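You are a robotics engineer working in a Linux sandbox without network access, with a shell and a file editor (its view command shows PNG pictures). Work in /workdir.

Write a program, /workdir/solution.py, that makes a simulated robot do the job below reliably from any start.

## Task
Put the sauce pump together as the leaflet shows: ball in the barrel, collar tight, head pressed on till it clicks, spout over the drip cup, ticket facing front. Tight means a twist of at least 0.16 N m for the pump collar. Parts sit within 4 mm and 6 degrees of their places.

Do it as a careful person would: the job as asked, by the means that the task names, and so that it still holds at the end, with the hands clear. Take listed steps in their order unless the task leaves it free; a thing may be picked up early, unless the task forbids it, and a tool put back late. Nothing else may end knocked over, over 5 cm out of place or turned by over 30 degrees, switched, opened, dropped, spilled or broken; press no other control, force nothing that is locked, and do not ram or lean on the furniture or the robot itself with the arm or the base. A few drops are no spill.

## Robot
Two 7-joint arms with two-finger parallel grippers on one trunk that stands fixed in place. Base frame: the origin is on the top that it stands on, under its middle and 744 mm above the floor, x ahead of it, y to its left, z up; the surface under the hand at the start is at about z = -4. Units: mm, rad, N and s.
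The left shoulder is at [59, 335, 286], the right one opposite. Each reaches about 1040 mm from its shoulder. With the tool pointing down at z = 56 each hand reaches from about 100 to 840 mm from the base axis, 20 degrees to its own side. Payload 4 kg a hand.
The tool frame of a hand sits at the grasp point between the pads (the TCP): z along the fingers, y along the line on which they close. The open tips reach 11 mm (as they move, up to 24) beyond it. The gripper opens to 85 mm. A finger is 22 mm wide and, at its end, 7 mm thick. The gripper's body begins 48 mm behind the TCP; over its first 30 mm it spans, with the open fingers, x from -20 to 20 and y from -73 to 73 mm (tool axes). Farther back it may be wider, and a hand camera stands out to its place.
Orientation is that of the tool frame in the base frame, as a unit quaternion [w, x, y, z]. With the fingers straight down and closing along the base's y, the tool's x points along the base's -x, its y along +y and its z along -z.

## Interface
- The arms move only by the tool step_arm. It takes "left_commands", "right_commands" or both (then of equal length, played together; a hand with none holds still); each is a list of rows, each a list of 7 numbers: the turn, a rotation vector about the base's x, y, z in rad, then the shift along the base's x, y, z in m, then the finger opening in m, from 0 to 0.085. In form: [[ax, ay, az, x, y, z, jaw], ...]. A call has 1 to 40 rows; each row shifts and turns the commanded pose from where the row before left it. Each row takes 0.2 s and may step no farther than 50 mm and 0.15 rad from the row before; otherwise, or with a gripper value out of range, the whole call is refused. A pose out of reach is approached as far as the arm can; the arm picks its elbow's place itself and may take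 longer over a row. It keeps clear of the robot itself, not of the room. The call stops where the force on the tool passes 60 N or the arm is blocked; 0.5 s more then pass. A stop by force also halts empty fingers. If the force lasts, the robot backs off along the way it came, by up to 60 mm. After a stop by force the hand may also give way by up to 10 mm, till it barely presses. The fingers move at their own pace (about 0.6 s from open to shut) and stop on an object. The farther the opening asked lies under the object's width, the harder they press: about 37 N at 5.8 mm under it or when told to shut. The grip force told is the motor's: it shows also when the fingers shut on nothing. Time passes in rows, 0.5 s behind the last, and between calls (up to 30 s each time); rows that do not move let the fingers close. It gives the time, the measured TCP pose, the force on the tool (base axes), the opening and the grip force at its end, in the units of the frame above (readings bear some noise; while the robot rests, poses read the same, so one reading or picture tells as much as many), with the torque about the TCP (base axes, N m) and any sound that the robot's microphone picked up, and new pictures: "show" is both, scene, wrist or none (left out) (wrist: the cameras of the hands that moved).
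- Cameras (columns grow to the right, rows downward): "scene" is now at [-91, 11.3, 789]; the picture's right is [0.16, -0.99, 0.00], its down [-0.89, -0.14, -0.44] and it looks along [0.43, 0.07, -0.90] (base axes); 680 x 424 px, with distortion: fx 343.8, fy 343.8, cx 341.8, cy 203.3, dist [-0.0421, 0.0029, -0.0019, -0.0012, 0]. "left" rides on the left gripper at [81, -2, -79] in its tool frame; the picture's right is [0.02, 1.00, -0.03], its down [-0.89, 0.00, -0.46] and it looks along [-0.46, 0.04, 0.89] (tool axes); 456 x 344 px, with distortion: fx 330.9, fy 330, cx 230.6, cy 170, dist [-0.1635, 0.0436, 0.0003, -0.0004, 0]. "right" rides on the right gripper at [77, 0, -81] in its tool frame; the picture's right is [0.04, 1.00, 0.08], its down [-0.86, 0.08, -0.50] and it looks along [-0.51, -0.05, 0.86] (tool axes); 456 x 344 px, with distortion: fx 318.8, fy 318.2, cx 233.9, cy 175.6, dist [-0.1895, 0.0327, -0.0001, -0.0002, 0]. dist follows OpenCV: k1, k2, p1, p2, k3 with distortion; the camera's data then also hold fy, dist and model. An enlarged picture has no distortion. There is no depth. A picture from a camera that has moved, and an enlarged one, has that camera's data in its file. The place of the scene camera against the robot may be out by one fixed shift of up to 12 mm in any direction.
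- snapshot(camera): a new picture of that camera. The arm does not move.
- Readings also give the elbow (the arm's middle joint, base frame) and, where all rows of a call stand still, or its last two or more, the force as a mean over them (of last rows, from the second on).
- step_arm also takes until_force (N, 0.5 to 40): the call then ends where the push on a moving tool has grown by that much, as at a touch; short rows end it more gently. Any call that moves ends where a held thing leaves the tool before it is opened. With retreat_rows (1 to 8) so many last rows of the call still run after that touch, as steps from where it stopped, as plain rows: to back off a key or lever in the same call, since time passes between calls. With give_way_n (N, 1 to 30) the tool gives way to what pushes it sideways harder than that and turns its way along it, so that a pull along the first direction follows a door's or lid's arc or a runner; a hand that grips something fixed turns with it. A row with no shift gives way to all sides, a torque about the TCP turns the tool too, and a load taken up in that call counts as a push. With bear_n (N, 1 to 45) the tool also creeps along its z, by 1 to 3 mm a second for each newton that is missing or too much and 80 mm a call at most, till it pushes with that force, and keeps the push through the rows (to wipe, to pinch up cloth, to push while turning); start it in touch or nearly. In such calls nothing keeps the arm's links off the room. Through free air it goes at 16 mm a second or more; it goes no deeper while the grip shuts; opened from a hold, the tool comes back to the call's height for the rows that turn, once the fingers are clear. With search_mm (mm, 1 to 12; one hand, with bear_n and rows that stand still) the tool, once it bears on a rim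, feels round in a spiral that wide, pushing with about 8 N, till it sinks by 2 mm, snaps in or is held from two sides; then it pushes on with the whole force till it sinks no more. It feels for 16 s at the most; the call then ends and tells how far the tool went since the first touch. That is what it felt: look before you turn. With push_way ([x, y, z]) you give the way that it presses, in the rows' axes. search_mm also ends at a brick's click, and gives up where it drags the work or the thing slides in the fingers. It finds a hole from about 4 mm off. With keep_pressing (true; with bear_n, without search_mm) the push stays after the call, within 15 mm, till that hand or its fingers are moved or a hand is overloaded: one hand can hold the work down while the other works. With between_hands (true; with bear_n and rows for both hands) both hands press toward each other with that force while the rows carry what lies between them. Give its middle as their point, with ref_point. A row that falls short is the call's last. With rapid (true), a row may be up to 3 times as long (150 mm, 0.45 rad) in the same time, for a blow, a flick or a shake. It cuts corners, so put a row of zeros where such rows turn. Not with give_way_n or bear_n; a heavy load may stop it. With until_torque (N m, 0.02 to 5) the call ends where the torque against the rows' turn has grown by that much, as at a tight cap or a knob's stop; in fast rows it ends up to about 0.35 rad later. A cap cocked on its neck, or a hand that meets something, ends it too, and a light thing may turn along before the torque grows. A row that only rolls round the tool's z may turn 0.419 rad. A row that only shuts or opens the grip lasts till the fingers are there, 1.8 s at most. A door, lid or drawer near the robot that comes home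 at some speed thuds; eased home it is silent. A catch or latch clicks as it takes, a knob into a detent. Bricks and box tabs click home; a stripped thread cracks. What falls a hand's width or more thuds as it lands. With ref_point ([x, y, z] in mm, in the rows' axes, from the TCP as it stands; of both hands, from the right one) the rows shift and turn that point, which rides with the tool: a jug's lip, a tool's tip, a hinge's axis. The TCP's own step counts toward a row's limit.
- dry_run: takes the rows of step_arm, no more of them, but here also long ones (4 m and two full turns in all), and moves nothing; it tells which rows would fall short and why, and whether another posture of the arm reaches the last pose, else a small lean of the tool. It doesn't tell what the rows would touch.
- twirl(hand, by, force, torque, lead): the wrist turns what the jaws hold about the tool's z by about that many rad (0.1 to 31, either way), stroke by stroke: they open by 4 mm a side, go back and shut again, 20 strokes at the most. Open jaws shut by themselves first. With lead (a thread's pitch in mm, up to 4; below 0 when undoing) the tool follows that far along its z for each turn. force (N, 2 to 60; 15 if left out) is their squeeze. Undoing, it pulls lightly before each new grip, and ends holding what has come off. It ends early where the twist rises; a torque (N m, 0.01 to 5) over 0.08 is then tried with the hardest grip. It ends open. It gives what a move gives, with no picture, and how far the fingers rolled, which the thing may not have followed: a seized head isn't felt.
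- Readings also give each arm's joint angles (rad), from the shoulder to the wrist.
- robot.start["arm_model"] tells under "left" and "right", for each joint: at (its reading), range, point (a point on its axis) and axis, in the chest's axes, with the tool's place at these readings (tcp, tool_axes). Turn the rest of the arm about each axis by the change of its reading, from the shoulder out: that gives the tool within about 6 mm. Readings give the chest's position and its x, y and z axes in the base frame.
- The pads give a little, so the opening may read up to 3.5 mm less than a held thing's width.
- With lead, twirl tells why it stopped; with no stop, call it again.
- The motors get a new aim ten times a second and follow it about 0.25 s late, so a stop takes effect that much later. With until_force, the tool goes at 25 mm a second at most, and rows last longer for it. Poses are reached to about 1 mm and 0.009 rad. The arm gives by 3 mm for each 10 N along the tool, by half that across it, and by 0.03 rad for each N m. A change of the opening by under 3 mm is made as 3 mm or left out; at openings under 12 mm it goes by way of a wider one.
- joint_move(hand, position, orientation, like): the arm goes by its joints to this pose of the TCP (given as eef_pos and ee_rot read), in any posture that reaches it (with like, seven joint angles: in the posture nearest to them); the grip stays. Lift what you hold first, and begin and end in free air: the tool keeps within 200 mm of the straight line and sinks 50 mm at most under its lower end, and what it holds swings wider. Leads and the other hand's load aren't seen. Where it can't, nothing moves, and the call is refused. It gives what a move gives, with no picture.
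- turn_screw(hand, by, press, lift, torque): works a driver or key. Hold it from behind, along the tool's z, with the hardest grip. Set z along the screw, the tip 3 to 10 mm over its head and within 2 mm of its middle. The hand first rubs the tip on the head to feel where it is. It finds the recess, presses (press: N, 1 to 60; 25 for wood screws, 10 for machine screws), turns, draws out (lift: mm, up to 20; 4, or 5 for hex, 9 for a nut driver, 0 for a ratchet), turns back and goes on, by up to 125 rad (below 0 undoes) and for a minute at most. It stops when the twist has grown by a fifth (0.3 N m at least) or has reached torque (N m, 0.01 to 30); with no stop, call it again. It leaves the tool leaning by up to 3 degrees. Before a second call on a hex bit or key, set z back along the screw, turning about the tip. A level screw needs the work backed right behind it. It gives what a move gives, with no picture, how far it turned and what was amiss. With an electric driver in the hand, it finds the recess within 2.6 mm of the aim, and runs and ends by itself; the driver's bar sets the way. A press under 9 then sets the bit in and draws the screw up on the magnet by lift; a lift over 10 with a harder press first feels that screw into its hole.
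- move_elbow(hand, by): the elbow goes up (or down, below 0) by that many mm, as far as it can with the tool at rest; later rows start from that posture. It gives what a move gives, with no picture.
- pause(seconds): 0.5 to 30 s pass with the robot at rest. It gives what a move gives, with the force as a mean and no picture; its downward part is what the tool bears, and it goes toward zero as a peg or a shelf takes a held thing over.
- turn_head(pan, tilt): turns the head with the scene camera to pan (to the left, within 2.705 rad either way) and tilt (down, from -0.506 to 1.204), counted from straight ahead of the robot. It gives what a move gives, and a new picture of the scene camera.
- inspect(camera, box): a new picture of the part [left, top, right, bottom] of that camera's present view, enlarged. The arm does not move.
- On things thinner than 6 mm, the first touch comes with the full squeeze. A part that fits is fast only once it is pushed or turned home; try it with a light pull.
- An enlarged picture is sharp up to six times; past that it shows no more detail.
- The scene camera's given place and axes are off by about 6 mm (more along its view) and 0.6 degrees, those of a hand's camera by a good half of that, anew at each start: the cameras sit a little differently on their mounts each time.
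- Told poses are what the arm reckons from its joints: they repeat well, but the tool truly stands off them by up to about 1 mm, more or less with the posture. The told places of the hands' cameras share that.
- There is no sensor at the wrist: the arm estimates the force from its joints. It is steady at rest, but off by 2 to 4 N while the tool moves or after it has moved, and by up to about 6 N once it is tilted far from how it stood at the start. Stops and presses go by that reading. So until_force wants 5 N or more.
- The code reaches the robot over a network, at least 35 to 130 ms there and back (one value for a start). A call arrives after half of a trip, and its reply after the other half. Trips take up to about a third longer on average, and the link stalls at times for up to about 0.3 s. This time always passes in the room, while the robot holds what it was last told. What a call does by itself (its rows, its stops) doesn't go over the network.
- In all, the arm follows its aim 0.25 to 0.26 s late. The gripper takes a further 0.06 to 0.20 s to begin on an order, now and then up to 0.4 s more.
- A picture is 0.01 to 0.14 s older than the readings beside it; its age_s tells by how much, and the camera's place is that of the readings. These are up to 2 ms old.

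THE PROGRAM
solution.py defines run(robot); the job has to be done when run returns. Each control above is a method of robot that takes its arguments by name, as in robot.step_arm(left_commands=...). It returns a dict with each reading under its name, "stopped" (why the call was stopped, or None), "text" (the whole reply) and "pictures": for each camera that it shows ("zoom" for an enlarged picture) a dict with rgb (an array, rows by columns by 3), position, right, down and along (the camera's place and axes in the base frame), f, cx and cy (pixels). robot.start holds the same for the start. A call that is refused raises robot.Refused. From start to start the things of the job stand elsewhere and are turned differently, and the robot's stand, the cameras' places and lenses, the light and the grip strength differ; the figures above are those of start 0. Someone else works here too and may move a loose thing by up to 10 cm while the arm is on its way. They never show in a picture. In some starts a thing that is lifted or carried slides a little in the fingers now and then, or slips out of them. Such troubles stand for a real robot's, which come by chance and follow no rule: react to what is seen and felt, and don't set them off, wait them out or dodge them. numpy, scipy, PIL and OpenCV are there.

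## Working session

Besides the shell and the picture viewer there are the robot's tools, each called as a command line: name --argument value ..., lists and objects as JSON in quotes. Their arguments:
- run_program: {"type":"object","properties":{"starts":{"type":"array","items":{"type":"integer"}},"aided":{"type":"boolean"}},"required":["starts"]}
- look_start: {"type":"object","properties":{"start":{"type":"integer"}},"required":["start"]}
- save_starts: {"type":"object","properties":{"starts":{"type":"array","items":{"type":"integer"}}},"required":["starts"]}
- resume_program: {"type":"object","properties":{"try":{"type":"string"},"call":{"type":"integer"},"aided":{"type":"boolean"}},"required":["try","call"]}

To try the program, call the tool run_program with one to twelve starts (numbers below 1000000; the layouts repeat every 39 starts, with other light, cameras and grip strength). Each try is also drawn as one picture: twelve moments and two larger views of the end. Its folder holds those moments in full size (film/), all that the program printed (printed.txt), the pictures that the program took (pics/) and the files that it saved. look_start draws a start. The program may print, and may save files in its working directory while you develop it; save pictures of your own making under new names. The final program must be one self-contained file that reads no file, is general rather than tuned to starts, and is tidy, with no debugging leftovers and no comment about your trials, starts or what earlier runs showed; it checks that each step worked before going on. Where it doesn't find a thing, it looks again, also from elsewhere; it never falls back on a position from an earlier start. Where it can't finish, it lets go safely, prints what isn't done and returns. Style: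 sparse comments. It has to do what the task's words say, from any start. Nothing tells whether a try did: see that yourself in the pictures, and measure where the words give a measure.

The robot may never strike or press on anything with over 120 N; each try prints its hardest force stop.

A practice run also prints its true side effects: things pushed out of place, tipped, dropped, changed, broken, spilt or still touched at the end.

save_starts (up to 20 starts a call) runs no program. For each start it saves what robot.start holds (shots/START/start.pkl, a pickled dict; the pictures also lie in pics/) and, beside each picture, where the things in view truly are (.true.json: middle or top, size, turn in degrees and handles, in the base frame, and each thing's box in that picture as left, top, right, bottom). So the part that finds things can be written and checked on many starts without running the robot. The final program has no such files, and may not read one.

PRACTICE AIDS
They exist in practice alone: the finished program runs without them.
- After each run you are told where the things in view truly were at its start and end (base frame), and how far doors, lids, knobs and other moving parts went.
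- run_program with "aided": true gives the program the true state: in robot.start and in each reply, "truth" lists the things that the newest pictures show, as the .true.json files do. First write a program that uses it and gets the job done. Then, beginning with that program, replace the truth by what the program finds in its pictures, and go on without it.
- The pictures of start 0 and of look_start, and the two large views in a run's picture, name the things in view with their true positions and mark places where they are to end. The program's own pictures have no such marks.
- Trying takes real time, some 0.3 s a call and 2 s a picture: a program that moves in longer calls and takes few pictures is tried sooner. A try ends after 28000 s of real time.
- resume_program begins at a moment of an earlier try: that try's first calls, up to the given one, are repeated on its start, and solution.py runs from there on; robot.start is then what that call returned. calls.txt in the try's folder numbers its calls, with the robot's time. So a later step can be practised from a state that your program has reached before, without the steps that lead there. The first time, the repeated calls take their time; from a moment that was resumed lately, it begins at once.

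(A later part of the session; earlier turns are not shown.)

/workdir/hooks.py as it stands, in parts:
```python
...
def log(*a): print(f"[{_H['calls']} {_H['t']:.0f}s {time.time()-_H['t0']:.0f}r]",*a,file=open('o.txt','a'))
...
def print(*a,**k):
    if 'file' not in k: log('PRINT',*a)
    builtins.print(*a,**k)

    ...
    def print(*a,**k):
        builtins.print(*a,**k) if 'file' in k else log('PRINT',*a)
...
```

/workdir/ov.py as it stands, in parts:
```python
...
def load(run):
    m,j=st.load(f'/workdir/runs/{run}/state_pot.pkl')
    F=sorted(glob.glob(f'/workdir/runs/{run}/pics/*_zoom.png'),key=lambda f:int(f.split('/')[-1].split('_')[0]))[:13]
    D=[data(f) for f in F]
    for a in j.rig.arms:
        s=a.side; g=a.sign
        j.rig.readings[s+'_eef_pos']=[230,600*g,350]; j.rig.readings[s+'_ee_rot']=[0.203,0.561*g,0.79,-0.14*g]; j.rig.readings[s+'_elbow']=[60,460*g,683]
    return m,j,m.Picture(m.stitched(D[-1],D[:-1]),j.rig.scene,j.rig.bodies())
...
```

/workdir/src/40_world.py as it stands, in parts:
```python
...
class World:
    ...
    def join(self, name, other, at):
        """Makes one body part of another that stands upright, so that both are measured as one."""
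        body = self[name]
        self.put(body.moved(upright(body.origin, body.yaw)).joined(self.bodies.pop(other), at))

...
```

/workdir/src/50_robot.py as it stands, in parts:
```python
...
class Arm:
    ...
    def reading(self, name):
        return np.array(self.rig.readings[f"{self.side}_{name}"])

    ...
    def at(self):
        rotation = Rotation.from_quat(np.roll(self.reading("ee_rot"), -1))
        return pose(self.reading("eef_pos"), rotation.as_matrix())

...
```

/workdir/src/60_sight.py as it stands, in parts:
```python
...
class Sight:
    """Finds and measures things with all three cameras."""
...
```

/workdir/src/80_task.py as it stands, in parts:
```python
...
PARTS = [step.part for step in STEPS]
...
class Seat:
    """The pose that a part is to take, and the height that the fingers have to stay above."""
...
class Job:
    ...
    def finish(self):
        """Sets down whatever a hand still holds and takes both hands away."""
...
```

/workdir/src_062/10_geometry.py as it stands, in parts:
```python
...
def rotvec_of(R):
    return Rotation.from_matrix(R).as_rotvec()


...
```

```bash
cd /workdir && cat src/60_sight.py src/70_plan.py
```

```text
# ---------------------------------------------------------------- looking

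def read_print(pictures, ticket):
    """Turns the ticket's frame so that its print faces along minus x, with the blank margin at the foot."""
    flip, backward, inverted = pose(EZ * ticket.height, turn(EX * PI)), 0.0, 0.0
    ticket = ticket.moved(ticket.at @ flip) if ticket.axis[2] < -0.5 else ticket
    y, z = np.mgrid[-20:21, 16:41].reshape(2, -1)
    for picture in pictures:
        facing = unit(picture.eye - ticket.middle) @ ticket.at[:3, 0]
        face = ticket.point(np.c_[np.full(len(y), 2 * np.sign(facing)), y, z])
        pixels = picture.project(face)
        seen = picture.inside(pixels) & in_sight(face, picture.eye, picture.others(ticket))
        if abs(facing) > 0.15 and seen.mean() > 0.3:
            light, top = sample(picture.image, pixels)[:, 1] * seen, seen & (z > 33)
            ink = light < 0.8 * cv2.morphologyEx(light.reshape(41, -1), cv2.MORPH_CLOSE, np.ones((13, 1))).ravel()
            printed = ramp(ink[seen].mean(), 0.03, 0.12)
            backward += facing * seen.mean() * (printed - 0.5)
            if top.sum() > 170:
                inverted += abs(facing) * printed * (0.5 - ramp(ink[top].mean(), 0.01, 0.08))
    return ticket.moved(ticket.at @ (flip if inverted > 0.15 else HERE) @ upright(0, PI * (backward > 0)))


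def agreement(pictures, body, coloured=0.85):
    """How well the pictures show a body where it is thought to be, from 0 to 1."""
    weights, scores = weights_of(pictures, body), np.array([picture.score(body, 0.5, coloured) for picture in pictures])
    return weights @ scores - 0.5 * np.sqrt(weights @ (scores - weights @ scores) ** 2)


def find_mouth(pictures, pot):
    """Turns the pot, a cube from outside, so that its open face is where the pictures show an inner rim."""

    def openness(views, body):
        rim = Body(body.name, POT_RIM, body.at, body.scale)
        return np.mean([view.score(rim, 0.4) - 0.55 for view in views
                        if unit(view.eye - rim.middle) @ rim.axis > 0.25 and view.share_seen(rim) > 0.3] or 0)

    def fitted(body):
        views = [copy(picture) for picture in pictures]
        body, = fit(views, [Estimate(body, 6, 0.15, 0.001, pose(body.middle))], 6, 4)
        return agreement(views, body) + openness(views, body) / 4 + 0.03 * (body.axis @ pot.axis > 0.7), body

    if openness(pictures, pot) > 0.1:
        return pot
    centre, turns = on(0, 0, pot.height / 2), [0 * EX, EX * PI, *circle(4) * PI / 2]
    merit, best = max((fitted(pot.moved(pot.at @ centre @ pose(R=turn(way)) @ inverse(centre))) for way in turns), key=first)
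    return fitted(best)[1] if merit > 0.55 and best.axis @ pot.axis < 0.7 else pot


def settle(pictures, guess):
    """The pose of a thing that lies near a guess and may be tilted in any way."""
    span, blur, weights = 12 + 0.4 * guess.reach, 1 + guess.reach / 25, weights_of(pictures, guess) + 0.2
    centred = pose(-guess.scale * guess.local(guess.middle))
    turns = Rotation.random(2400 // (LOOKS[guess.name].symmetry or 4), 0).as_matrix()
    tries = sorted((guess.moved(pose(guess.middle, R) @ centred) for R in turns),
                   key=lambda body: -weights @ [picture.best_shift(body, span, blur, 0.85)[1] for picture in pictures])
    for count, span, width in (30, span, 2 * blur), (8, 2 * blur, blur):
        tries = [fit(pictures, [Estimate(body, span, 0.2, 0.001, pose(body.middle))], span, width, width / 4)[0]
                 for body in tries[:count]]
        tries.sort(key=lambda body: -weights @ [p.score(body, width / 4, 0.85) * p.share_seen(body) ** 0.5 for p in pictures])
    return tries[0]


class Sight:
    """Finds and measures things with all three cameras."""

    CLEAR, SURE, LIKELY = 0.62, 0.45, 0.27

    def __init__(self, rig, world, mover):
        self.rig, self.world, self.mover = rig, world, mover

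    def survey(self):
        self.mover.park_all()
        lens = self.rig.scene
        corners = lens.pixels(self.rig.head, np.array([(x, y, z) for x, z in ((-90, 0), (780, 280)) for y in both(680)]))
        data = self.rig.mosaic(lens, np.maximum(corners.min(0), 0), np.minimum(corners.max(0), lens.size), 3, 4)
        overview = Picture(data, lens, self.rig.bodies())
        self.world.map_table(overview)
        return overview

    def view(self, bodies, arm=None, border=10.0, lenses=None):
        """Close-ups of some bodies from each camera that sees them. The given arm's camera is trusted most."""
        names, robot = [body.name for body in bodies], self.rig.bodies()
        screens = [body for body in robot + self.world.without() if body.name not in names]
        points, pictures = np.vstack([thinned(body.cloud, 200) for body in bodies]), []
        for lens in lenses or self.rig.lenses:
            at = self.rig.viewpoint(lens)
            seen = points[lens.covers(at, points) & in_sight(points, at[:3, 3], screens)]
            if len(seen) > 0.08 * len(points):
                picture = Picture(self.rig.close_up(lens, seen, border), lens, robot, names, seen.mean(0))
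                picture.screens = screens + bodies
                if arm and lens is arm.lens:
                    picture.slack = 0.2
                pictures.append(picture)
        return pictures

    def measure(self, body, arm=None, span=5.0, rise=9.0):
        """The body's pose as the cameras see it now, how well they agree, and how many good views there were."""
        pictures = self.view([body], arm, span + 6)
        if not pictures:
            return body, 0.0, 0
        if body.name == "spring":
            best = max(pictures, key=lambda picture: picture.share_seen(body) * picture.density(body.middle))
            phases = [body.moved(body.at @ upright(0, k * PI / 3)) for k in range(6)]
            body = max(phases, key=lambda phase: best.best_shift(phase, span, 0.4)[1])
        gap, frame = self.world.gap_under(body), pose(pictures[0].focus)
        rests = abs(gap) < 2.4 and body.foot < self.world.table + 15
        body, rise = body.moved(shifted(body.at, -gap * rests * EZ)), 0 if rests else rise
        spin = 0.0 if is_upright(body) and not LOOKS[body.name].symmetry else 0.15
        sway, twist = spin * EZ, (0, 0, 0) if body.name == "ball" else (0.02, 0.02, 0.1)
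        if body.name == "ticket" and is_upright(body):
            frame, sway, twist = upright(body.origin, body.yaw), 0.2 * EY, (0.02, 0.06, 0.05)
        body = best_place(pictures, body, frame, (span, span, rise), sway)
        if body.name == "head" and is_upright(body):
            body = best_place(pictures, body, upright(body.origin, body.yaw), (span, 0, rise), 0.22 * EY)
        estimate = Estimate(body, (2, 2, 2 if rise else 0.3), twist, 0.01, frame)
        body = fit(pictures, [estimate], 1.0, 1.2)[0].resized(self.world.scale, pictures[0].focus)
        if body.name == "ticket":
            body = read_print(pictures, body)
        elif body.name == "pot":
            body = find_mouth(pictures, body)
        elif not LOOKS[body.name].symmetry and abs(body.axis[2]) < 0.9:
            body = body.moved(body.at @ upright(0, heading(-body.at[2, :3])))
        score = agreement(pictures, body) * (body.foot > self.world.table - 4)
        return body, score, sum(picture.share_seen(body) > 0.4 for picture in pictures)

    def measure_held(self, arm, parent):
        """Measures how a part sits in the fingers, together with the thing that is to take it."""
        frame = arm.at @ on(0, 0, fingertip(arm.opening) - 8)
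        others, turns = [self.world[parent]] if parent else [], arm.load.name != "ball"
        best, found = self.LIKELY if turns else 0.1, None
        for span, twist in ((11, 0.35), (22, 1.3)):
            pictures = self.view([arm.held] + others, arm, 40 * twist)
            if parent == "lid":
                others = [best_place(pictures, others[0], HERE, (5, 5, 0), 0 * EZ)]
            held = best_place(pictures, arm.held, frame, (span, 0, span), EY * twist * turns, span / 9)
            estimates = [Estimate(held, (2, 0.4, 2), np.multiply((0.01, 0.03, 0.02), turns), 0.002, frame)]
            estimates += [Estimate(body, (1, 1, 0.3), (0.003, 0.003, 0.01), 0.001, pose(body.middle)) for body in others]
            bodies = fit(pictures, estimates, span / 11, span / 9)
            if held.name == "ticket":
                bodies[0] = read_print(pictures, bodies[0])
            score = agreement(pictures, bodies[0], 0.6) * (arm.hand.clearance(bodies[0].cloud) < 2.5)
            if score > best:
                best, found = score + 0.08, bodies
            if score > self.SURE:
                break
        if not found:
            raise Trouble(f"the {arm.load.name} is not seen in the fingers")
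        arm.load = found[0].moved(inverse(arm.at) @ found[0].at)
        for body in found[1:]:
            self.world.put(body)

    def point_camera(self, target, distance, slant, screens=()):
        rolls = np.linspace(-2.4, 2.4, 9)
        options = [(arm, arm.gaze(target, distance, roll, slant)) for arm in self.rig.arms for roll in rolls]
        clear = [(arm, T) for arm, T in options if in_sight(target[None], (T @ arm.mount)[:3, 3], screens)[0]]
        return self.mover.visit(clear if len(clear) > 3 else options, 85.0)[0]

    def look_down_on(self, body):
        slant = 0.3 if body.name == "spring" else 0.0
        return self.measure(body, self.point_camera(body.middle, 290, slant, self.world.without(body.name)))

    def contents(self, barrel):
        """Which parts lie in the barrel. Seen from above, they show light against its dark floor."""
        lens = self.point_camera(barrel.point((0, 0, 70)), 290, 0.0).lens
        picture = Picture(self.rig.close_up(lens, barrel.corners, 10), lens)

        def light(radii, z):
            rings = np.vstack([circle(48) * radius + EZ * z for radius in radii])
            return sample(picture.image, picture.project(barrel.point(rings))).mean(1)

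        dark, zones = 0.15 * np.median(light([16], 116)), {"ball": range(2, 6), "spring": range(6, 14)}
        return [name for name, radii in zones.items() if np.mean(light(radii, 75) < dark) < 0.43]

    def update(self, body, least=LIKELY):
        """Measures a thing where it is expected. Returns whether it is there."""
        body, score, _ = self.measure(body, self.mover.busy)
        if score >= least:
            self.world.put(body)
        return score >= least

    def refresh(self, name):
        """Measures a thing again, and searches for it if it is not where it was."""
        if name in self.world.bodies:
            body, score, views = self.measure(self.world[name], self.mover.busy)
            if score < self.LIKELY or not views:
                with suppress(Trouble):
                    body, score, views = self.look_down_on(self.world[name])
            if score >= self.LIKELY:
                self.world.put(body)
                return body
        return self.search(name)

    def search(self, name):
        self.find([name], self.survey(), aslant=name != "ball")
        if name not in self.world.bodies:
            raise Missing(f"the {name} is nowhere to be seen")
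        return self.world[name]

    def check(self, names):
        """Makes sure that things still lie where they lay, as far as a camera sees them."""
        moved = []
        for body in [self.world[name] for name in names if name in self.world.bodies]:
            scores = []
            for lens in self.rig.lenses:
                if not scores or max(scores) < self.LIKELY:
                    scores += [picture.best_shift(body, 3, 0.5, True)[1] for picture in self.view([body], lenses=[lens])
                               if picture.share_seen(body) > 0.7]
            if scores and max(scores) < self.LIKELY:
                moved.append(body.name)
        for name in moved:
            with suppress(Trouble):
                self.refresh(name)

    def calibrate(self, overview):
        """Corrects all cameras by the finger pads and by the stand seen from several sides."""
        score, stand = (self.world.matches(overview, "stand", 0 * EZ) + [(0, None)])[0]
        if score < self.LIKELY:
            raise Trouble("the stand is not in sight")
        self.world.put(stand)
        self.world.find_obstacles(overview)
        pictures, pads = self.view([stand], border=30), []
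        for arm in self.rig.arms:
            hand = pad_model(arm.side + " hand", arm.opening, arm.at)
            pads.append(Estimate(hand, 0.1, 0.001, 0))
            for side in (1, -1):
                pad = hand.point([(x, side * y, z) for x in both(11) for y in (42, 50) for z in (-26, 11)])
                pictures.append(Picture(self.rig.close_up(arm.lens, pad, 9), arm.lens, [hand], [hand.name], pad.mean(0)))
                pictures[-1].slack = 0.05
            for distance, roll, slant in ((330, 1.6, 0.5), (480, 0.0, 0.15), (330, -1.6, 0.5)):
                with suppress(Trouble):
                    self.mover.travel(arm, arm.within_reach(arm.gaze(stand.middle, distance, roll * arm.sign, slant)))
                    pictures += self.view([stand], arm, 30, [arm.lens])
            self.mover.park(arm)
        for span, width in ((24, 3.0), (3, 1.0)):
            estimate = Estimate(stand, 20, (0.002, 0.002, 0.1), 0.03)
            stand = fit(pictures, [estimate] + pads, span, width, lenses=self.rig.lenses)[0]
        if agreement([p for p in pictures if p.shows(stand)], stand) < self.LIKELY:
            raise Trouble("the cameras do not agree on the stand")
        self.world.put(stand.moved(upright(stand.origin, stand.yaw)))
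        self.world.table, self.world.scale = stand.origin[2], stand.scale
        self.world.map_table(overview)
        self.world.find_obstacles(overview)

    def hand_views(self):
        """Pictures from the hands into the well and all over the table."""
        well = self.world["stand"].origin
        places = [well] + [np.array([x, y * side, 0]) for x, y in ((160, 480), (400, 330), (130, 130)) for side in (1, -1)]
        for place in places:
            with suppress(Trouble):
                lens = self.point_camera(place, 430, 0.1 if place is well else 0.35).lens
                yield Picture(self.rig.mosaic(lens, np.zeros(2), 1.0 * lens.size, 2, 2), lens, self.rig.bodies())

    def verify(self, guess, least):
        """Measures a thing where it may be, from near by if in doubt. Returns the score and the body."""
        body, score, views = self.measure(guess)
        if score > max(least, self.LIKELY) and (views < 2 or score < self.SURE):
            with suppress(Trouble):
                body, score, views = self.look_down_on(body)
        return score * (views > 0), body

    def recognise(self, picture, name, aslant):
        """Looks for a thing in a picture, upright first, and checks the likely places from all sides."""
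        best, places, enough = (0.0, None), [], self.CLEAR if aslant else self.SURE
        for lying in [0 * EZ] + LOOKS[name].lying:
            matches = self.world.matches(picture, name, lying) if best[0] < enough else []
            places += matches
            for score, guess in matches[:3]:
                if score > max(0.17, 0.55 * matches[0][0]):
                    best = max(best, self.verify(guess, best[0]), key=first)
        places += [best] if best[0] > self.LIKELY else []
        for score, guess in distinct(places, 50)[:2] if aslant else ():
            if best[0] < enough and score > 0.1:
                pictures = self.view([guess], None, 15 + 0.6 * guess.reach)
                score, body = self.verify(settle(pictures, guess), best[0]) if pictures else best
                best, enough = (score, body) if score > best[0] + 0.05 else best, self.SURE
        return best

    def find(self, names, overview, aslant=False):
        """Searches for things anew, till it is sure of each or has looked everywhere."""
        doubtful = {name: (self.LIKELY + 0.05, None) for name in names}
        for name in names:
            self.world.bodies.pop(name, None)
        for picture in itertools.chain([overview], self.hand_views()):
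            for name in list(doubtful):
                score, body = self.recognise(picture, name, aslant)
                if score > self.SURE:
                    self.world.put(body)
                    del doubtful[name]
                elif score > doubtful[name][0]:
                    doubtful[name] = score, body
            if not doubtful:
                break
        for _, body in doubtful.values():
            if body:
                self.world.put(body)


# ---------------------------------------------------------------- choosing a hand and a grip

# Where a part is held: the point between the pads, the closing direction, the width there,
# how far along the part the fingertips go, a cost for holds that are meant for tight places, and the range of the hand's lean.
PAD, LEAN = 11.0, 0.96
Hold = namedtuple("Hold", "point across width floor cost lean", defaults=[0.0, (0, LEAN)])
HOLDS = {
    "pot": [Hold((0, 48.4, 92), EY, 3, 80), Hold((0, -48.4, 92), EY, 3, 80, 1)],
    "lid": [Hold((0, 0, 20), level(k * PI / 8), 39.9, 11, 0.1 * k) for k in range(4)] + [Hold((0, 44.5, 1.5), EY, 3, 5)],
    "barrel": [Hold((0, 0, 124), EY, 30, 118), Hold((0, 0, 85), EY, 30, 60, 10)],
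    "ball": [Hold((0, 0, 6.65), EY, 13.3, 3)],
    "spring": [Hold((0, 0, 30), EY, 20.8, 22), Hold((0, 0, 20), EY, 20.8, 9, 10)],
    "plunger": [Hold((0, 0, 46), EY, 11.5, 32), Hold((0, 0, 53), EY, 11.5, 46, 4), Hold((0, 0, 28), EY, 11.5, 15, 10),
                Hold((0, 0, 63), EY, 8.5, 57.5, 10)],
    "collar": [Hold((0, 0, 24), EY, 50.4, 17), Hold((0, 0, 29), EY, 50.4, 27.1, 6), Hold((0, 0, 12), EY, 50.4, 3, 6)],
    "head": [Hold((0, 0, 17), EY, 32.5, 8), Hold((-94.3, 0, 5), EX, 8.4, 7.5), Hold((-35, 0, 16.4), EY, 8.4, 12, 20),
             Hold((-30, 0, 16.5), EZ, 8.4, -20, 60)],
    "cup": [Hold((0, 0, 22), EY, 51.5, 11), Hold((0, 0, 8), EY, 46, 14)],
    "ticket": [Hold((0, 0, 37), EX, 3.6, 28, 0, (0.21, LEAN)), Hold((0, 0, 22), EY, 52.2, 14, 10, (0, 0.21))],
}
SLENDER = "barrel", "ball", "spring", "plunger", "ticket"
TILTS = [sign * tilt for tilt in (0, 0.21, 0.42, 0.63, 0.8, LEAN) for sign in (1, -1)][1:]

Grip = namedtuple("Grip", "cost tool width jaw hold")
Plan = namedtuple("Plan", "cost arm grip pick")


def is_upright(body):
    return body.axis[2] > 0.9


def symmetry_of(name):
    return 1 if name == "ticket" else LOOKS[name].symmetry


def spins(at, symmetry):
    count = symmetry or 24
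    return [at @ upright(0, 2 * PI * k / count) for k in range(count)]


def nearest_spin(at, like, symmetry):
    """A pose turned about its own axis, within a symmetry, to come nearest to another."""
    R = at[:3, :3].T @ like[:3, :3]
    angle = np.arctan2(R[1, 0] - R[0, 1], R[0, 0] + R[1, 1])
    return at @ upright(0, angle - wrap(angle, 2 * PI / symmetry) if symmetry else angle)


def pad_spots(limits, width):
    """Good points between the pads to hold a part at, each with a cost.

    No pad's corner passes the limits, which are (way in the tool's axes, distance from the point).
    """
    x, depth = np.mgrid[-10:10.1:0.5, 0.5:14.1:0.25]
    fits = np.all([PAD * abs(way[0]) - x * way[0] + depth * way[2] < limit + 0.01 for way, limit in limits], 0)
    x, depth = x[:, 0], np.where(fits, depth, 0.01).max(1)
    risk = 1 / depth + 1 / (PAD - np.abs(x))
    best = risk.argmin()
    return [(np.array([x[k], 0, fingertip(width) - depth[k]]), 2 * risk[k] + abs(x[k] - x[best]))
            for k in best + np.array([0, -8, 8, -15, 15]) if 0 <= k < len(x) and risk[k] < min(risk[best] + 0.25, 2.5)]


def grips_on(body):
    """The ways to hold a body as it lies, with the tool's pose in the body's frame, plainest first."""
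    down, grips = -EZ if is_upright(body) else -body.at[2, :3], []
    for hold, side, tilt in itertools.product(HOLDS[body.name], (1, -1), TILTS):
        point, width, y = np.multiply(hold.point, body.scale), hold.width * body.scale, side * hold.across
        height = body.point(hold.point)[2] - body.foot
        to_floor = hold.floor * body.scale - point[2]
        limits = [(EZ * np.sign(to_floor), abs(to_floor)), (down, height - min(0.2 * height, 2))]
        if hold.lean[0] <= abs(tilt) <= hold.lean[1] and abs(down @ y) < 0.45 and (to_floor < 0 or down[2] > -0.5):
            y = unit(y - down * (down @ y)) if abs(down @ y) < 0.16 else y
            z = turn(y * tilt) @ unit(down - y * (down @ y))
            R = np.column_stack([np.cross(y, z), y, z])
            for (spot, risk), gap in itertools.product(pad_spots([(way @ R, limit) for way, limit in limits], width), (7, 3)):
                cost = hold.cost + risk + 10 * tilt ** 2 + 2 * abs(tilt) + 0.5 * (7 - gap)
                grips.append(Grip(cost, pose(point - R @ spot, R), width, max(width + 2 * gap, 12.5), hold))
    return sorted(grips, key=lambda grip: grip.cost)


def before_grip(body, plan):
    """The tool's pose just clear of a body: straight above, or on its own axis where a finger has to get into the pot."""
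    height = body.top + 20 - hand_model("hand", plan.grip.jaw).moved(plan.pick).foot
    return shifted(plan.pick, height * (plan.pick[:3, 2] / plan.pick[2, 2] if body.name == "pot" else EZ))


def righted(load):
    """The turn of a held body when the hand leans as far as it can toward setting it upright."""
    R = DOWN @ load.at[:3, :3]
    lean = swing(R[:, 2], EZ)
    return turn(unit(lean) * min(norm(lean), LEAN)) @ R


def plan_transfer(mover, body, seat):
    """The best way to take a body to a seat or, with no seat, to take it so that it can be set down better."""
    best = Plan(np.inf, None, None, None)
    symmetry = symmetry_of(body.name) if abs(body.axis[2]) > 0.9 else 1
    stances = spins(nearest_spin(body.at, mover.world["stand"].at, symmetry), symmetry)
    for grip, arm in itertools.product(grips_on(body), mover.rig.arms):
        cost = grip.cost + 6 * sum(hold is grip.hold for hold in mover.bad_holds)
        if not seat and body.name not in SLENDER:
            cost += 60 * max(norm(swing(-EZ, grip.tool[:3, 2])) - LEAN - 0.3, 0)
        if cost >= best.cost or hand_model("hand", grip.jaw).moved(body.at @ grip.tool).clearance(body.cloud, 2) < 0.5:
            continue
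        picking, _, pick = mover.best_pose([(arm, at @ grip.tool) for at in stances], grip.jaw, [body.name], best.cost - cost)
        placing, place = 0.0, pick
        if seat and pick is not None:
            options = seat.options(arm, grip.tool, grip.width)
            placing, _, place = mover.best_pose(options, grip.jaw, [body.name], best.cost - cost - picking)
        if place is not None:
            best = Plan(cost + picking + placing, arm, grip, pick)
    return best if best.arm else None
```

```bash
cd /workdir && cat src/40_world.py && cat build.py ap.sh
```

```text
# ---------------------------------------------------------------- what stands on the table

CELL, CENTRE = 2.0, (350, 0, 0)
GRID = np.stack(np.meshgrid(np.arange(-160, 1000, CELL), np.arange(-800, 900, CELL), [0.0], indexing="ij"), -1)[:, :, 0]


def cells(points):
    index = np.round((points[..., :2] - GRID[0, 0, :2]) / CELL).astype(int)
    return tuple(np.clip(index, 0, np.array(GRID.shape[:2]) - 1).T)


def peaks(chart, spacing, least):
    """Grid points at the highest values of a chart, best first and some way apart."""
    skip = max(int(spacing / CELL / 5), 1)
    values, points = chart[::skip, ::skip].ravel(), GRID[::skip, ::skip].reshape(-1, 3)
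    order = np.argsort(-values)[:np.sum(values > least)]
    points = points[order]
    while len(points):
        yield points[0]
        points = points[np.abs(points - points[0]).max(1) > spacing]


def distinct(finds, spacing):
    """Of some (score, body) pairs, those that have no better one near by, best first."""
    finds = sorted(finds, key=first, reverse=True)
    return [(score, body) for rank, (score, body) in enumerate(finds)
            if all(norm(body.middle - better.middle) > spacing for _, better in finds[:rank])]


def rolls(body):
    return body.name == "ball" or not LOOKS[body.name].symmetry and abs(body.axis[2]) < 0.7


class World:
    def __init__(self):
        self.table, self.scale, self.bodies = -5.0, 1.0, {}
        self.margin = self.bare = None

    def __getitem__(self, name):
        return self.bodies[name]

    def put(self, body):
        self.bodies[body.name] = body

    def join(self, name, other, at):
        """Makes one body part of another that stands upright, so that both are measured as one."""
        body = self[name]
        self.put(body.moved(upright(body.origin, body.yaw)).joined(self.bodies.pop(other), at))

    def without(self, *names):
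        return [body for body in self.bodies.values() if body.name not in names]

    def chart(self, picture, paint, height, weight=1):
        pixels = picture.project(GRID + EZ * (self.table + height))
        return sample(picture.paint(paint) * weight, pixels) * picture.inside(pixels)

    def map_table(self, picture):
        """Charts where the table is bare, and how far each place lies inside its edge."""
        mask = (self.chart(picture, "table", 0) > 0.5).astype(np.uint8)
        self.bare = cv2.medianBlur(mask, 5)
        mask = cv2.morphologyEx(mask, cv2.MORPH_OPEN, np.ones((21, 21)))
        cv2.fillConvexPoly(mask, cv2.convexHull(cv2.findNonZero(mask)), 1)
        self.margin = CELL * (cv2.distanceTransform(mask, cv2.DIST_L2, 3) - cv2.distanceTransform(1 - mask, cv2.DIST_L2, 3))

    def silhouette(self, picture, votes, name, shape, yaws, give):
        """The upright box that covers the most votes in the picture, and the share that vote for it."""
        sums, corners = np.cumsum(cv2.blur(votes, (5, 5)), 1), Body(name, shape(1)).corners
        heat = cv2.blur(cv2.blur(votes[::4, ::4], (40, 40)), (20, 20))
        seed = picture.on_level(4.0 * np.array(cv2.minMaxLoc(heat)[3]), self.table + 100) - 100 * EZ
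        run = np.linspace(0.01, 0.99, 50)[:, None, None]

        def placed(values):
            sizes = 1 + np.sin(values[3:]) * (0.1, give)
            return upright(seed + 60 * np.r_[values[:2], 0], values[2] / 2), *sizes

        def covered(values):
            at, scale, stretch = placed(values)
            pixels = picture.project(apply(at, corners * scale * (1, 1, stretch)))
            hull = cv2.convexHull(pixels.astype(np.float32))[:, 0]
            sides = np.roll(hull, -1, 0) - hull
            return sample(sums, hull + run * sides).mean(0) @ sides[:, 1], cv2.contourArea(hull)

        def climb(start):
            options = dict(initial_simplex=start + 0.6 * np.eye(6, 5), xatol=0.02, fatol=50)
            return minimize(lambda values: -covered(values)[0], start, method="Nelder-Mead", options=options)

        starts = np.array(list(itertools.product(steps(3, 0.5), steps(4, 0.5), 2 * yaws, [0], [0])))
        starts = sorted(starts, key=lambda start: -covered(start)[0])[:5]
        best = climb(min(map(climb, starts), key=lambda result: result.fun).x).x
        at, scale, stretch = placed(best)
        return Body(name, shape(stretch), at, scale), np.divide(*covered(best))

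    def find_obstacles(self, picture):
        """Finds the cartons and the leaflet."""
        paper, brown, table = (picture.paint(paint) for paint in ("paper", "brown", "table"))
        shown, over_table = np.pad(np.ones_like(paper)[4:-4, 4:-4], 4), np.zeros_like(paper)
        for body in picture.robot + [self["stand"]]:
            picture.blank(shown, body, 4)
        rim = picture.project(GRID[np.abs(self.margin - 4) < 2] + EZ * self.table)
        cv2.fillConvexPoly(over_table, cv2.convexHull(rim.astype(np.int32)), 1)
        votes = shown * (paper * over_table - table - brown)
        votes[int(picture.project(self["stand"].point((-120, 0, 0)))[1]):] = 0
        self.put(self.silhouette(picture, votes, "leaflet", leaflet_shape, self["stand"].yaw + steps(0.5, 0.15), 0)[0])
        self.put(Body("leaflet foot", LEAFLET_FOOT, self["leaflet"].at, self["leaflet"].scale))
        picture.blank(shown, self["leaflet"])
        votes = brown - shown * (paper + table)
        for number in range(3):
            carton, share = self.silhouette(picture, votes, f"carton {number}", carton_shape, np.arange(6) * PI / 6, 0.18)
            picture.blank(votes, carton, 8)
            if share > 0.2:
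                self.put(carton.moved(carton.at, 1.06 * carton.scale))

    def gap_under(self, body):
        """How far a body's foot is above what lies under its middle."""
        drop = ray_lengths(self.without(body.name), body.middle, -EZ[None])[0]
        return body.foot - max(body.middle[2] - drop, self.table)

    def free_spots(self, radius):
        """Bare places on the table, first those that are roomy and near to both arms."""
        bare = self.bare.copy()
        for body in self.without():
            bare[cells(body.cloud)] = 0
        room = CELL * cv2.distanceTransform(bare, cv2.DIST_L2, 3)
        awkward = norm(GRID - CENTRE) + 2 * np.maximum(220 - GRID[..., 0], 0)
        merit = (room > radius) * (2000 + 3 * np.minimum(room, radius + 50) - awkward)
        return [spot + EZ * self.table for spot in itertools.islice(peaks(merit, 70, 0), 10)]

    def room_gauge(self, body, fixtures):
        """A function that tells how much room a body has after a level shift."""
        points = np.vstack([other.cloud for other in self.without(body.name) + fixtures])
        points = points[points[:, 2] > body.foot + 2]
        return lambda shift: min(body.clearance(points - shift, 30 + body.reach), self.margin[cells(body.middle + shift)] - 40)

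    def ways_out(self, body, fixtures):
        """Level shifts that take a body away from the things round it, sideways if it rolls. Best first."""
        room, choices = self.room_gauge(body, fixtures), []
        for way in circle(2 if rolls(body) and body.name != "ball" else 24) @ turn(EZ * (heading(body.axis) + PI / 2)).T:
            shifts = np.arange(0, 150, 10)[:, None] * way
            rooms = np.array([room(shift) for shift in shifts])
            squeeze = np.maximum(min(rooms[0] - 2, 0) - np.minimum.accumulate(rooms), 0)
            merits = rooms - 20 * squeeze - 0.1 * norm(shifts) - 0.2 * norm(body.middle + shifts - CENTRE)
            choices.append(max(zip(merits[2:] - merits[0], shifts[2:]), key=first))
        return [shift for gain, shift in sorted(choices, key=first, reverse=True)[:8] if gain > 0]

    def ways_over(self, pot, fixtures):
        """The level ways in which a fallen pot has room to be tipped toward standing. Best first."""
        room = self.room_gauge(pot, fixtures)
        ways = unit((-pot.axis[None] if pot.axis[2] > -0.7 else circle(4) @ pot.at[:3, :3].T) * (1, 1, 0))
        return sorted((way for way in ways if min(room(100 * way), room(130 * way)) > 0), key=lambda way: -room(220 * way))

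    def overlaps(self, body, others):
        points = body.skin(max(body.reach / 6, 4))
        points += unit(body.middle - points) * min(0.25 * body.reach, 12)
        points = points[points[:, 2] > self.table + 7]
        return any(np.sum(other.distance(points) < 0) > 0.1 * len(points) for other in others
                   if norm(other.middle - body.middle) < other.reach + body.reach)

    def spots(self, picture, name, height):
        """Points at a height over the table where the picture shows a thing's paint, best first."""
        looks, unexplained = LOOKS[name], np.ones(picture.size[::-1], np.float32)
        for body in picture.screens:
            if body.name != "board" and (body.name != "stand" or looks.radius > 10):
                picture.blank(unexplained, body)
        chart = self.chart(picture, looks.paint, height, 0.5 + unexplained / 2) * (self.margin > 0)
        chart = cv2.GaussianBlur(chart, (0, 0), 0.6 * looks.radius / CELL)
        if name == "stand":
            chart = ramp(chart, 0.6, 0.9) * cv2.blur(self.chart(picture, "table", 0), (181, 181))
        spots = np.array(list(itertools.islice(peaks(chart, looks.span, 0.2), 600))).reshape(-1, 3)
        spots = spots + EZ * (self.table + height)
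        return spots[in_sight(spots, picture.eye, picture.screens, 25)]

    def matches(self, picture, name, lying):
        """Likely poses of a thing that lies in a given way on the table or the lid, as (score, body), best first."""
        looks, body = LOOKS[name], Body(name, SHAPES[name], pose(R=turn(lying)), self.scale)
        picture.screens = picture.robot + self.without(name)
        anchor = body.point(looks.anchor)
        symmetry = looks.symmetry if abs(body.axis[2]) > 0.99 else 1
        arc = 2 * PI * norm((body.corners - anchor)[:, :2]).max() / (2.2 * looks.step)
        yaws = np.linspace(0, 2 * PI / symmetry, int(arc / symmetry), endpoint=False) if symmetry else np.zeros(1)
        if name == "stand":
            yaws = yaws[np.abs(wrap(yaws)) < 1.4]
        height, lid, guesses = anchor[2] - body.corners[:, 2].min(), self.bodies.get("lid"), []
        spots = list(self.spots(picture, name, height + 2)[:max(150 // len(yaws), 6)])
        if lid and lid.origin[2] > self.table + 50:
            high = self.spots(picture, name, height + lid.origin[2] + 9 - self.table)
            spots += list(high[norm((high - lid.origin)[:, :2]) < lid.reach][:6])
        for spot in spots:
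            tries = [body.moved(upright(spot, yaw) @ shifted(body.at, -anchor)) for yaw in yaws]
            found = [(*picture.best_shift(b, looks.span, looks.step, True), b) for b in tries]
            shift, score, best = max(found, key=lambda entry: entry[1])
            way = picture.on_level(picture.project(spot) + shift, spot[2]) - spot
            guesses.append((score, best.moved(shifted(best.at, way))))
        results = []
        for _, body in sorted(guesses, key=first, reverse=True)[:8]:
            estimate = Estimate(body, (20, 20, 2), (0, 0, 0.2), 0.02 if name == "stand" else 0.005)
            body, = fit([picture], [estimate], 2 * looks.step, 1.3 * looks.step, looks.step / 4)
            picture.offset = np.zeros(3)
            if not self.overlaps(body, picture.others(body)):
                score = picture.score(body, looks.step / 2, True) * min(1, picture.share_seen(body) / 0.7) ** 0.5
                results.append((score, body))
        return distinct(results, 8)


import glob,sys
def text(extra=()):
    return ''.join(open(f).read() for f in sorted(glob.glob('/workdir/src/[0-9]*.py')))+''.join('\n'+open(f).read() for f in extra)
if __name__=='__main__':
    open('/workdir/solution.py','w').write(text(sys.argv[1:]))
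#!/bin/bash
# apply edit script from stdin, then dev build
cd /workdir && python3 -c "import sys; from ed import *; exec(sys.stdin.read())" && python3 build.py hooks.py "$@" && python3 -m pyflakes solution.py 2>/dev/null | grep -v -E "redefinition|imported but|unable" ; python3 -c "import ast;ast.parse(open('/workdir/solution.py').read())"
```

```bash
cd /workdir && cat >> hooks.py <<'EOF'

_miss=Seat.miss
def _ms(self,body):
    r=_miss(self,body)
    if sys._getframe(1).f_code.co_name=='advance': log('miss',self.step.part,round(r[0],1),round(r[1],1),round(np.degrees(r[2]),1))
    return r
Seat.miss=_ms
_mh=Sight.measure_held
def _mh2(self,arm,parent):
    before=arm.load.at; _mh(self,arm,parent)
    log('slide',(arm.load.at-before)[:3,3],np.degrees(rotvec_of(arm.load.at[:3,:3]@before[:3,:3].T)))
Sight.measure_held=_mh2
EOF
./ap.sh <<'EOF'
sub('80',"""            log('slide',(arm.load.at-before)[:3,3],np.degrees(rotvec_of(arm.load.at[:3,:3]@before[:3,:3].T)))
""","")
sub('80',"""            log('GAP',(arm.at - T)[2, 3])
""","")
sub('80',"""        log('miss',name,round(aside,1),round(above,1),round(np.degrees(angle),1))
""","")
sub('50',"""            log('  push',(self.at-goal)[:3,3],self.reading("force"))
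""","")
sub('80',"""    except (Trouble, Unsafe) as trouble:
        print(f"Stopped because {trouble}. Not done: {', '.join(part for part in PARTS if part not in job.done)}.")
    finally:
        job.finish()""","""    except Exception as reason:
        print(f"Stopped: {reason}. Not done: {', '.join(part for part in PARTS if part not in job.done)}.")
    job.finish()""")
EOF
python3 lint.py; grep -n "log(" src/*; sed -n 1,60p src/10_geometry.py
```

```text
ARITY 1978 set()
ARITY 2367 ', '.join((part for part in PARTS if part not in job.done))
UNDEF top self
unused []
stored only set()
self attrs unknown {'ROOM', 'SURE', 'part', 'parent', 'CLEAR', 'ALOFT', 'WAYS', 'catch', 'place', 'LIKELY'}
lines 2368 longest 127
src/30_vision.py:93:    red, green, blue = (np.log(cv2.GaussianBlur(plane + np.float32(8), (0, 0), 0.8)) for plane in cv2.split(image))
"""Assembles the sauce pump with two arms.

Parts are found by fitting solid models to enlarged camera pictures, moved along
collision-checked paths, and measured again in the hand and in their seats.
Lengths are in mm, angles in rad, poses are 4 x 4 matrices in the base frame.
"""
import itertools
from collections import namedtuple
from contextlib import suppress
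from copy import copy
from functools import cached_property, lru_cache
from operator import itemgetter

import cv2
import numpy as np
from scipy.optimize import minimize
from scipy.spatial.transform import Rotation

PI = np.pi
EX, EY, EZ = np.eye(3)
HERE = np.eye(4)
DOWN = np.diag([1.0, -1.0, -1.0])
first = itemgetter(0)


# ---------------------------------------------------------------- geometry

def norm(v):
    return np.sqrt(np.sum(np.square(v), axis=-1))


def unit(v):
    return v / np.maximum(norm(v), 1e-12)[..., None]


def wrap(angle, period=2 * PI):
    return (angle + period / 2) % period - period / 2


def heading(v):
    return np.arctan2(v[1], v[0])


def level(angle):
    return np.array([np.cos(angle), np.sin(angle), 0.0])


def turn(rotvec):
    return cv2.Rodrigues(np.asarray(rotvec, float))[0]


def rotvec_of(R):
    return Rotation.from_matrix(R).as_rotvec()


def swing(a, b):
    """The shortest rotation vector that takes direction a to direction b."""
    axis = np.cross(a, b)
    return unit(axis) * np.arctan2(norm(axis), np.dot(a, b))
```

```bash
cd /workdir && ls drop.json resume.txt stop.txt 2>&1; cp -r src src_067
```

```text
ls: cannot access 'drop.json': No such file or directory
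ls: cannot access 'resume.txt': No such file or directory
ls: cannot access 'stop.txt': No such file or directory
```

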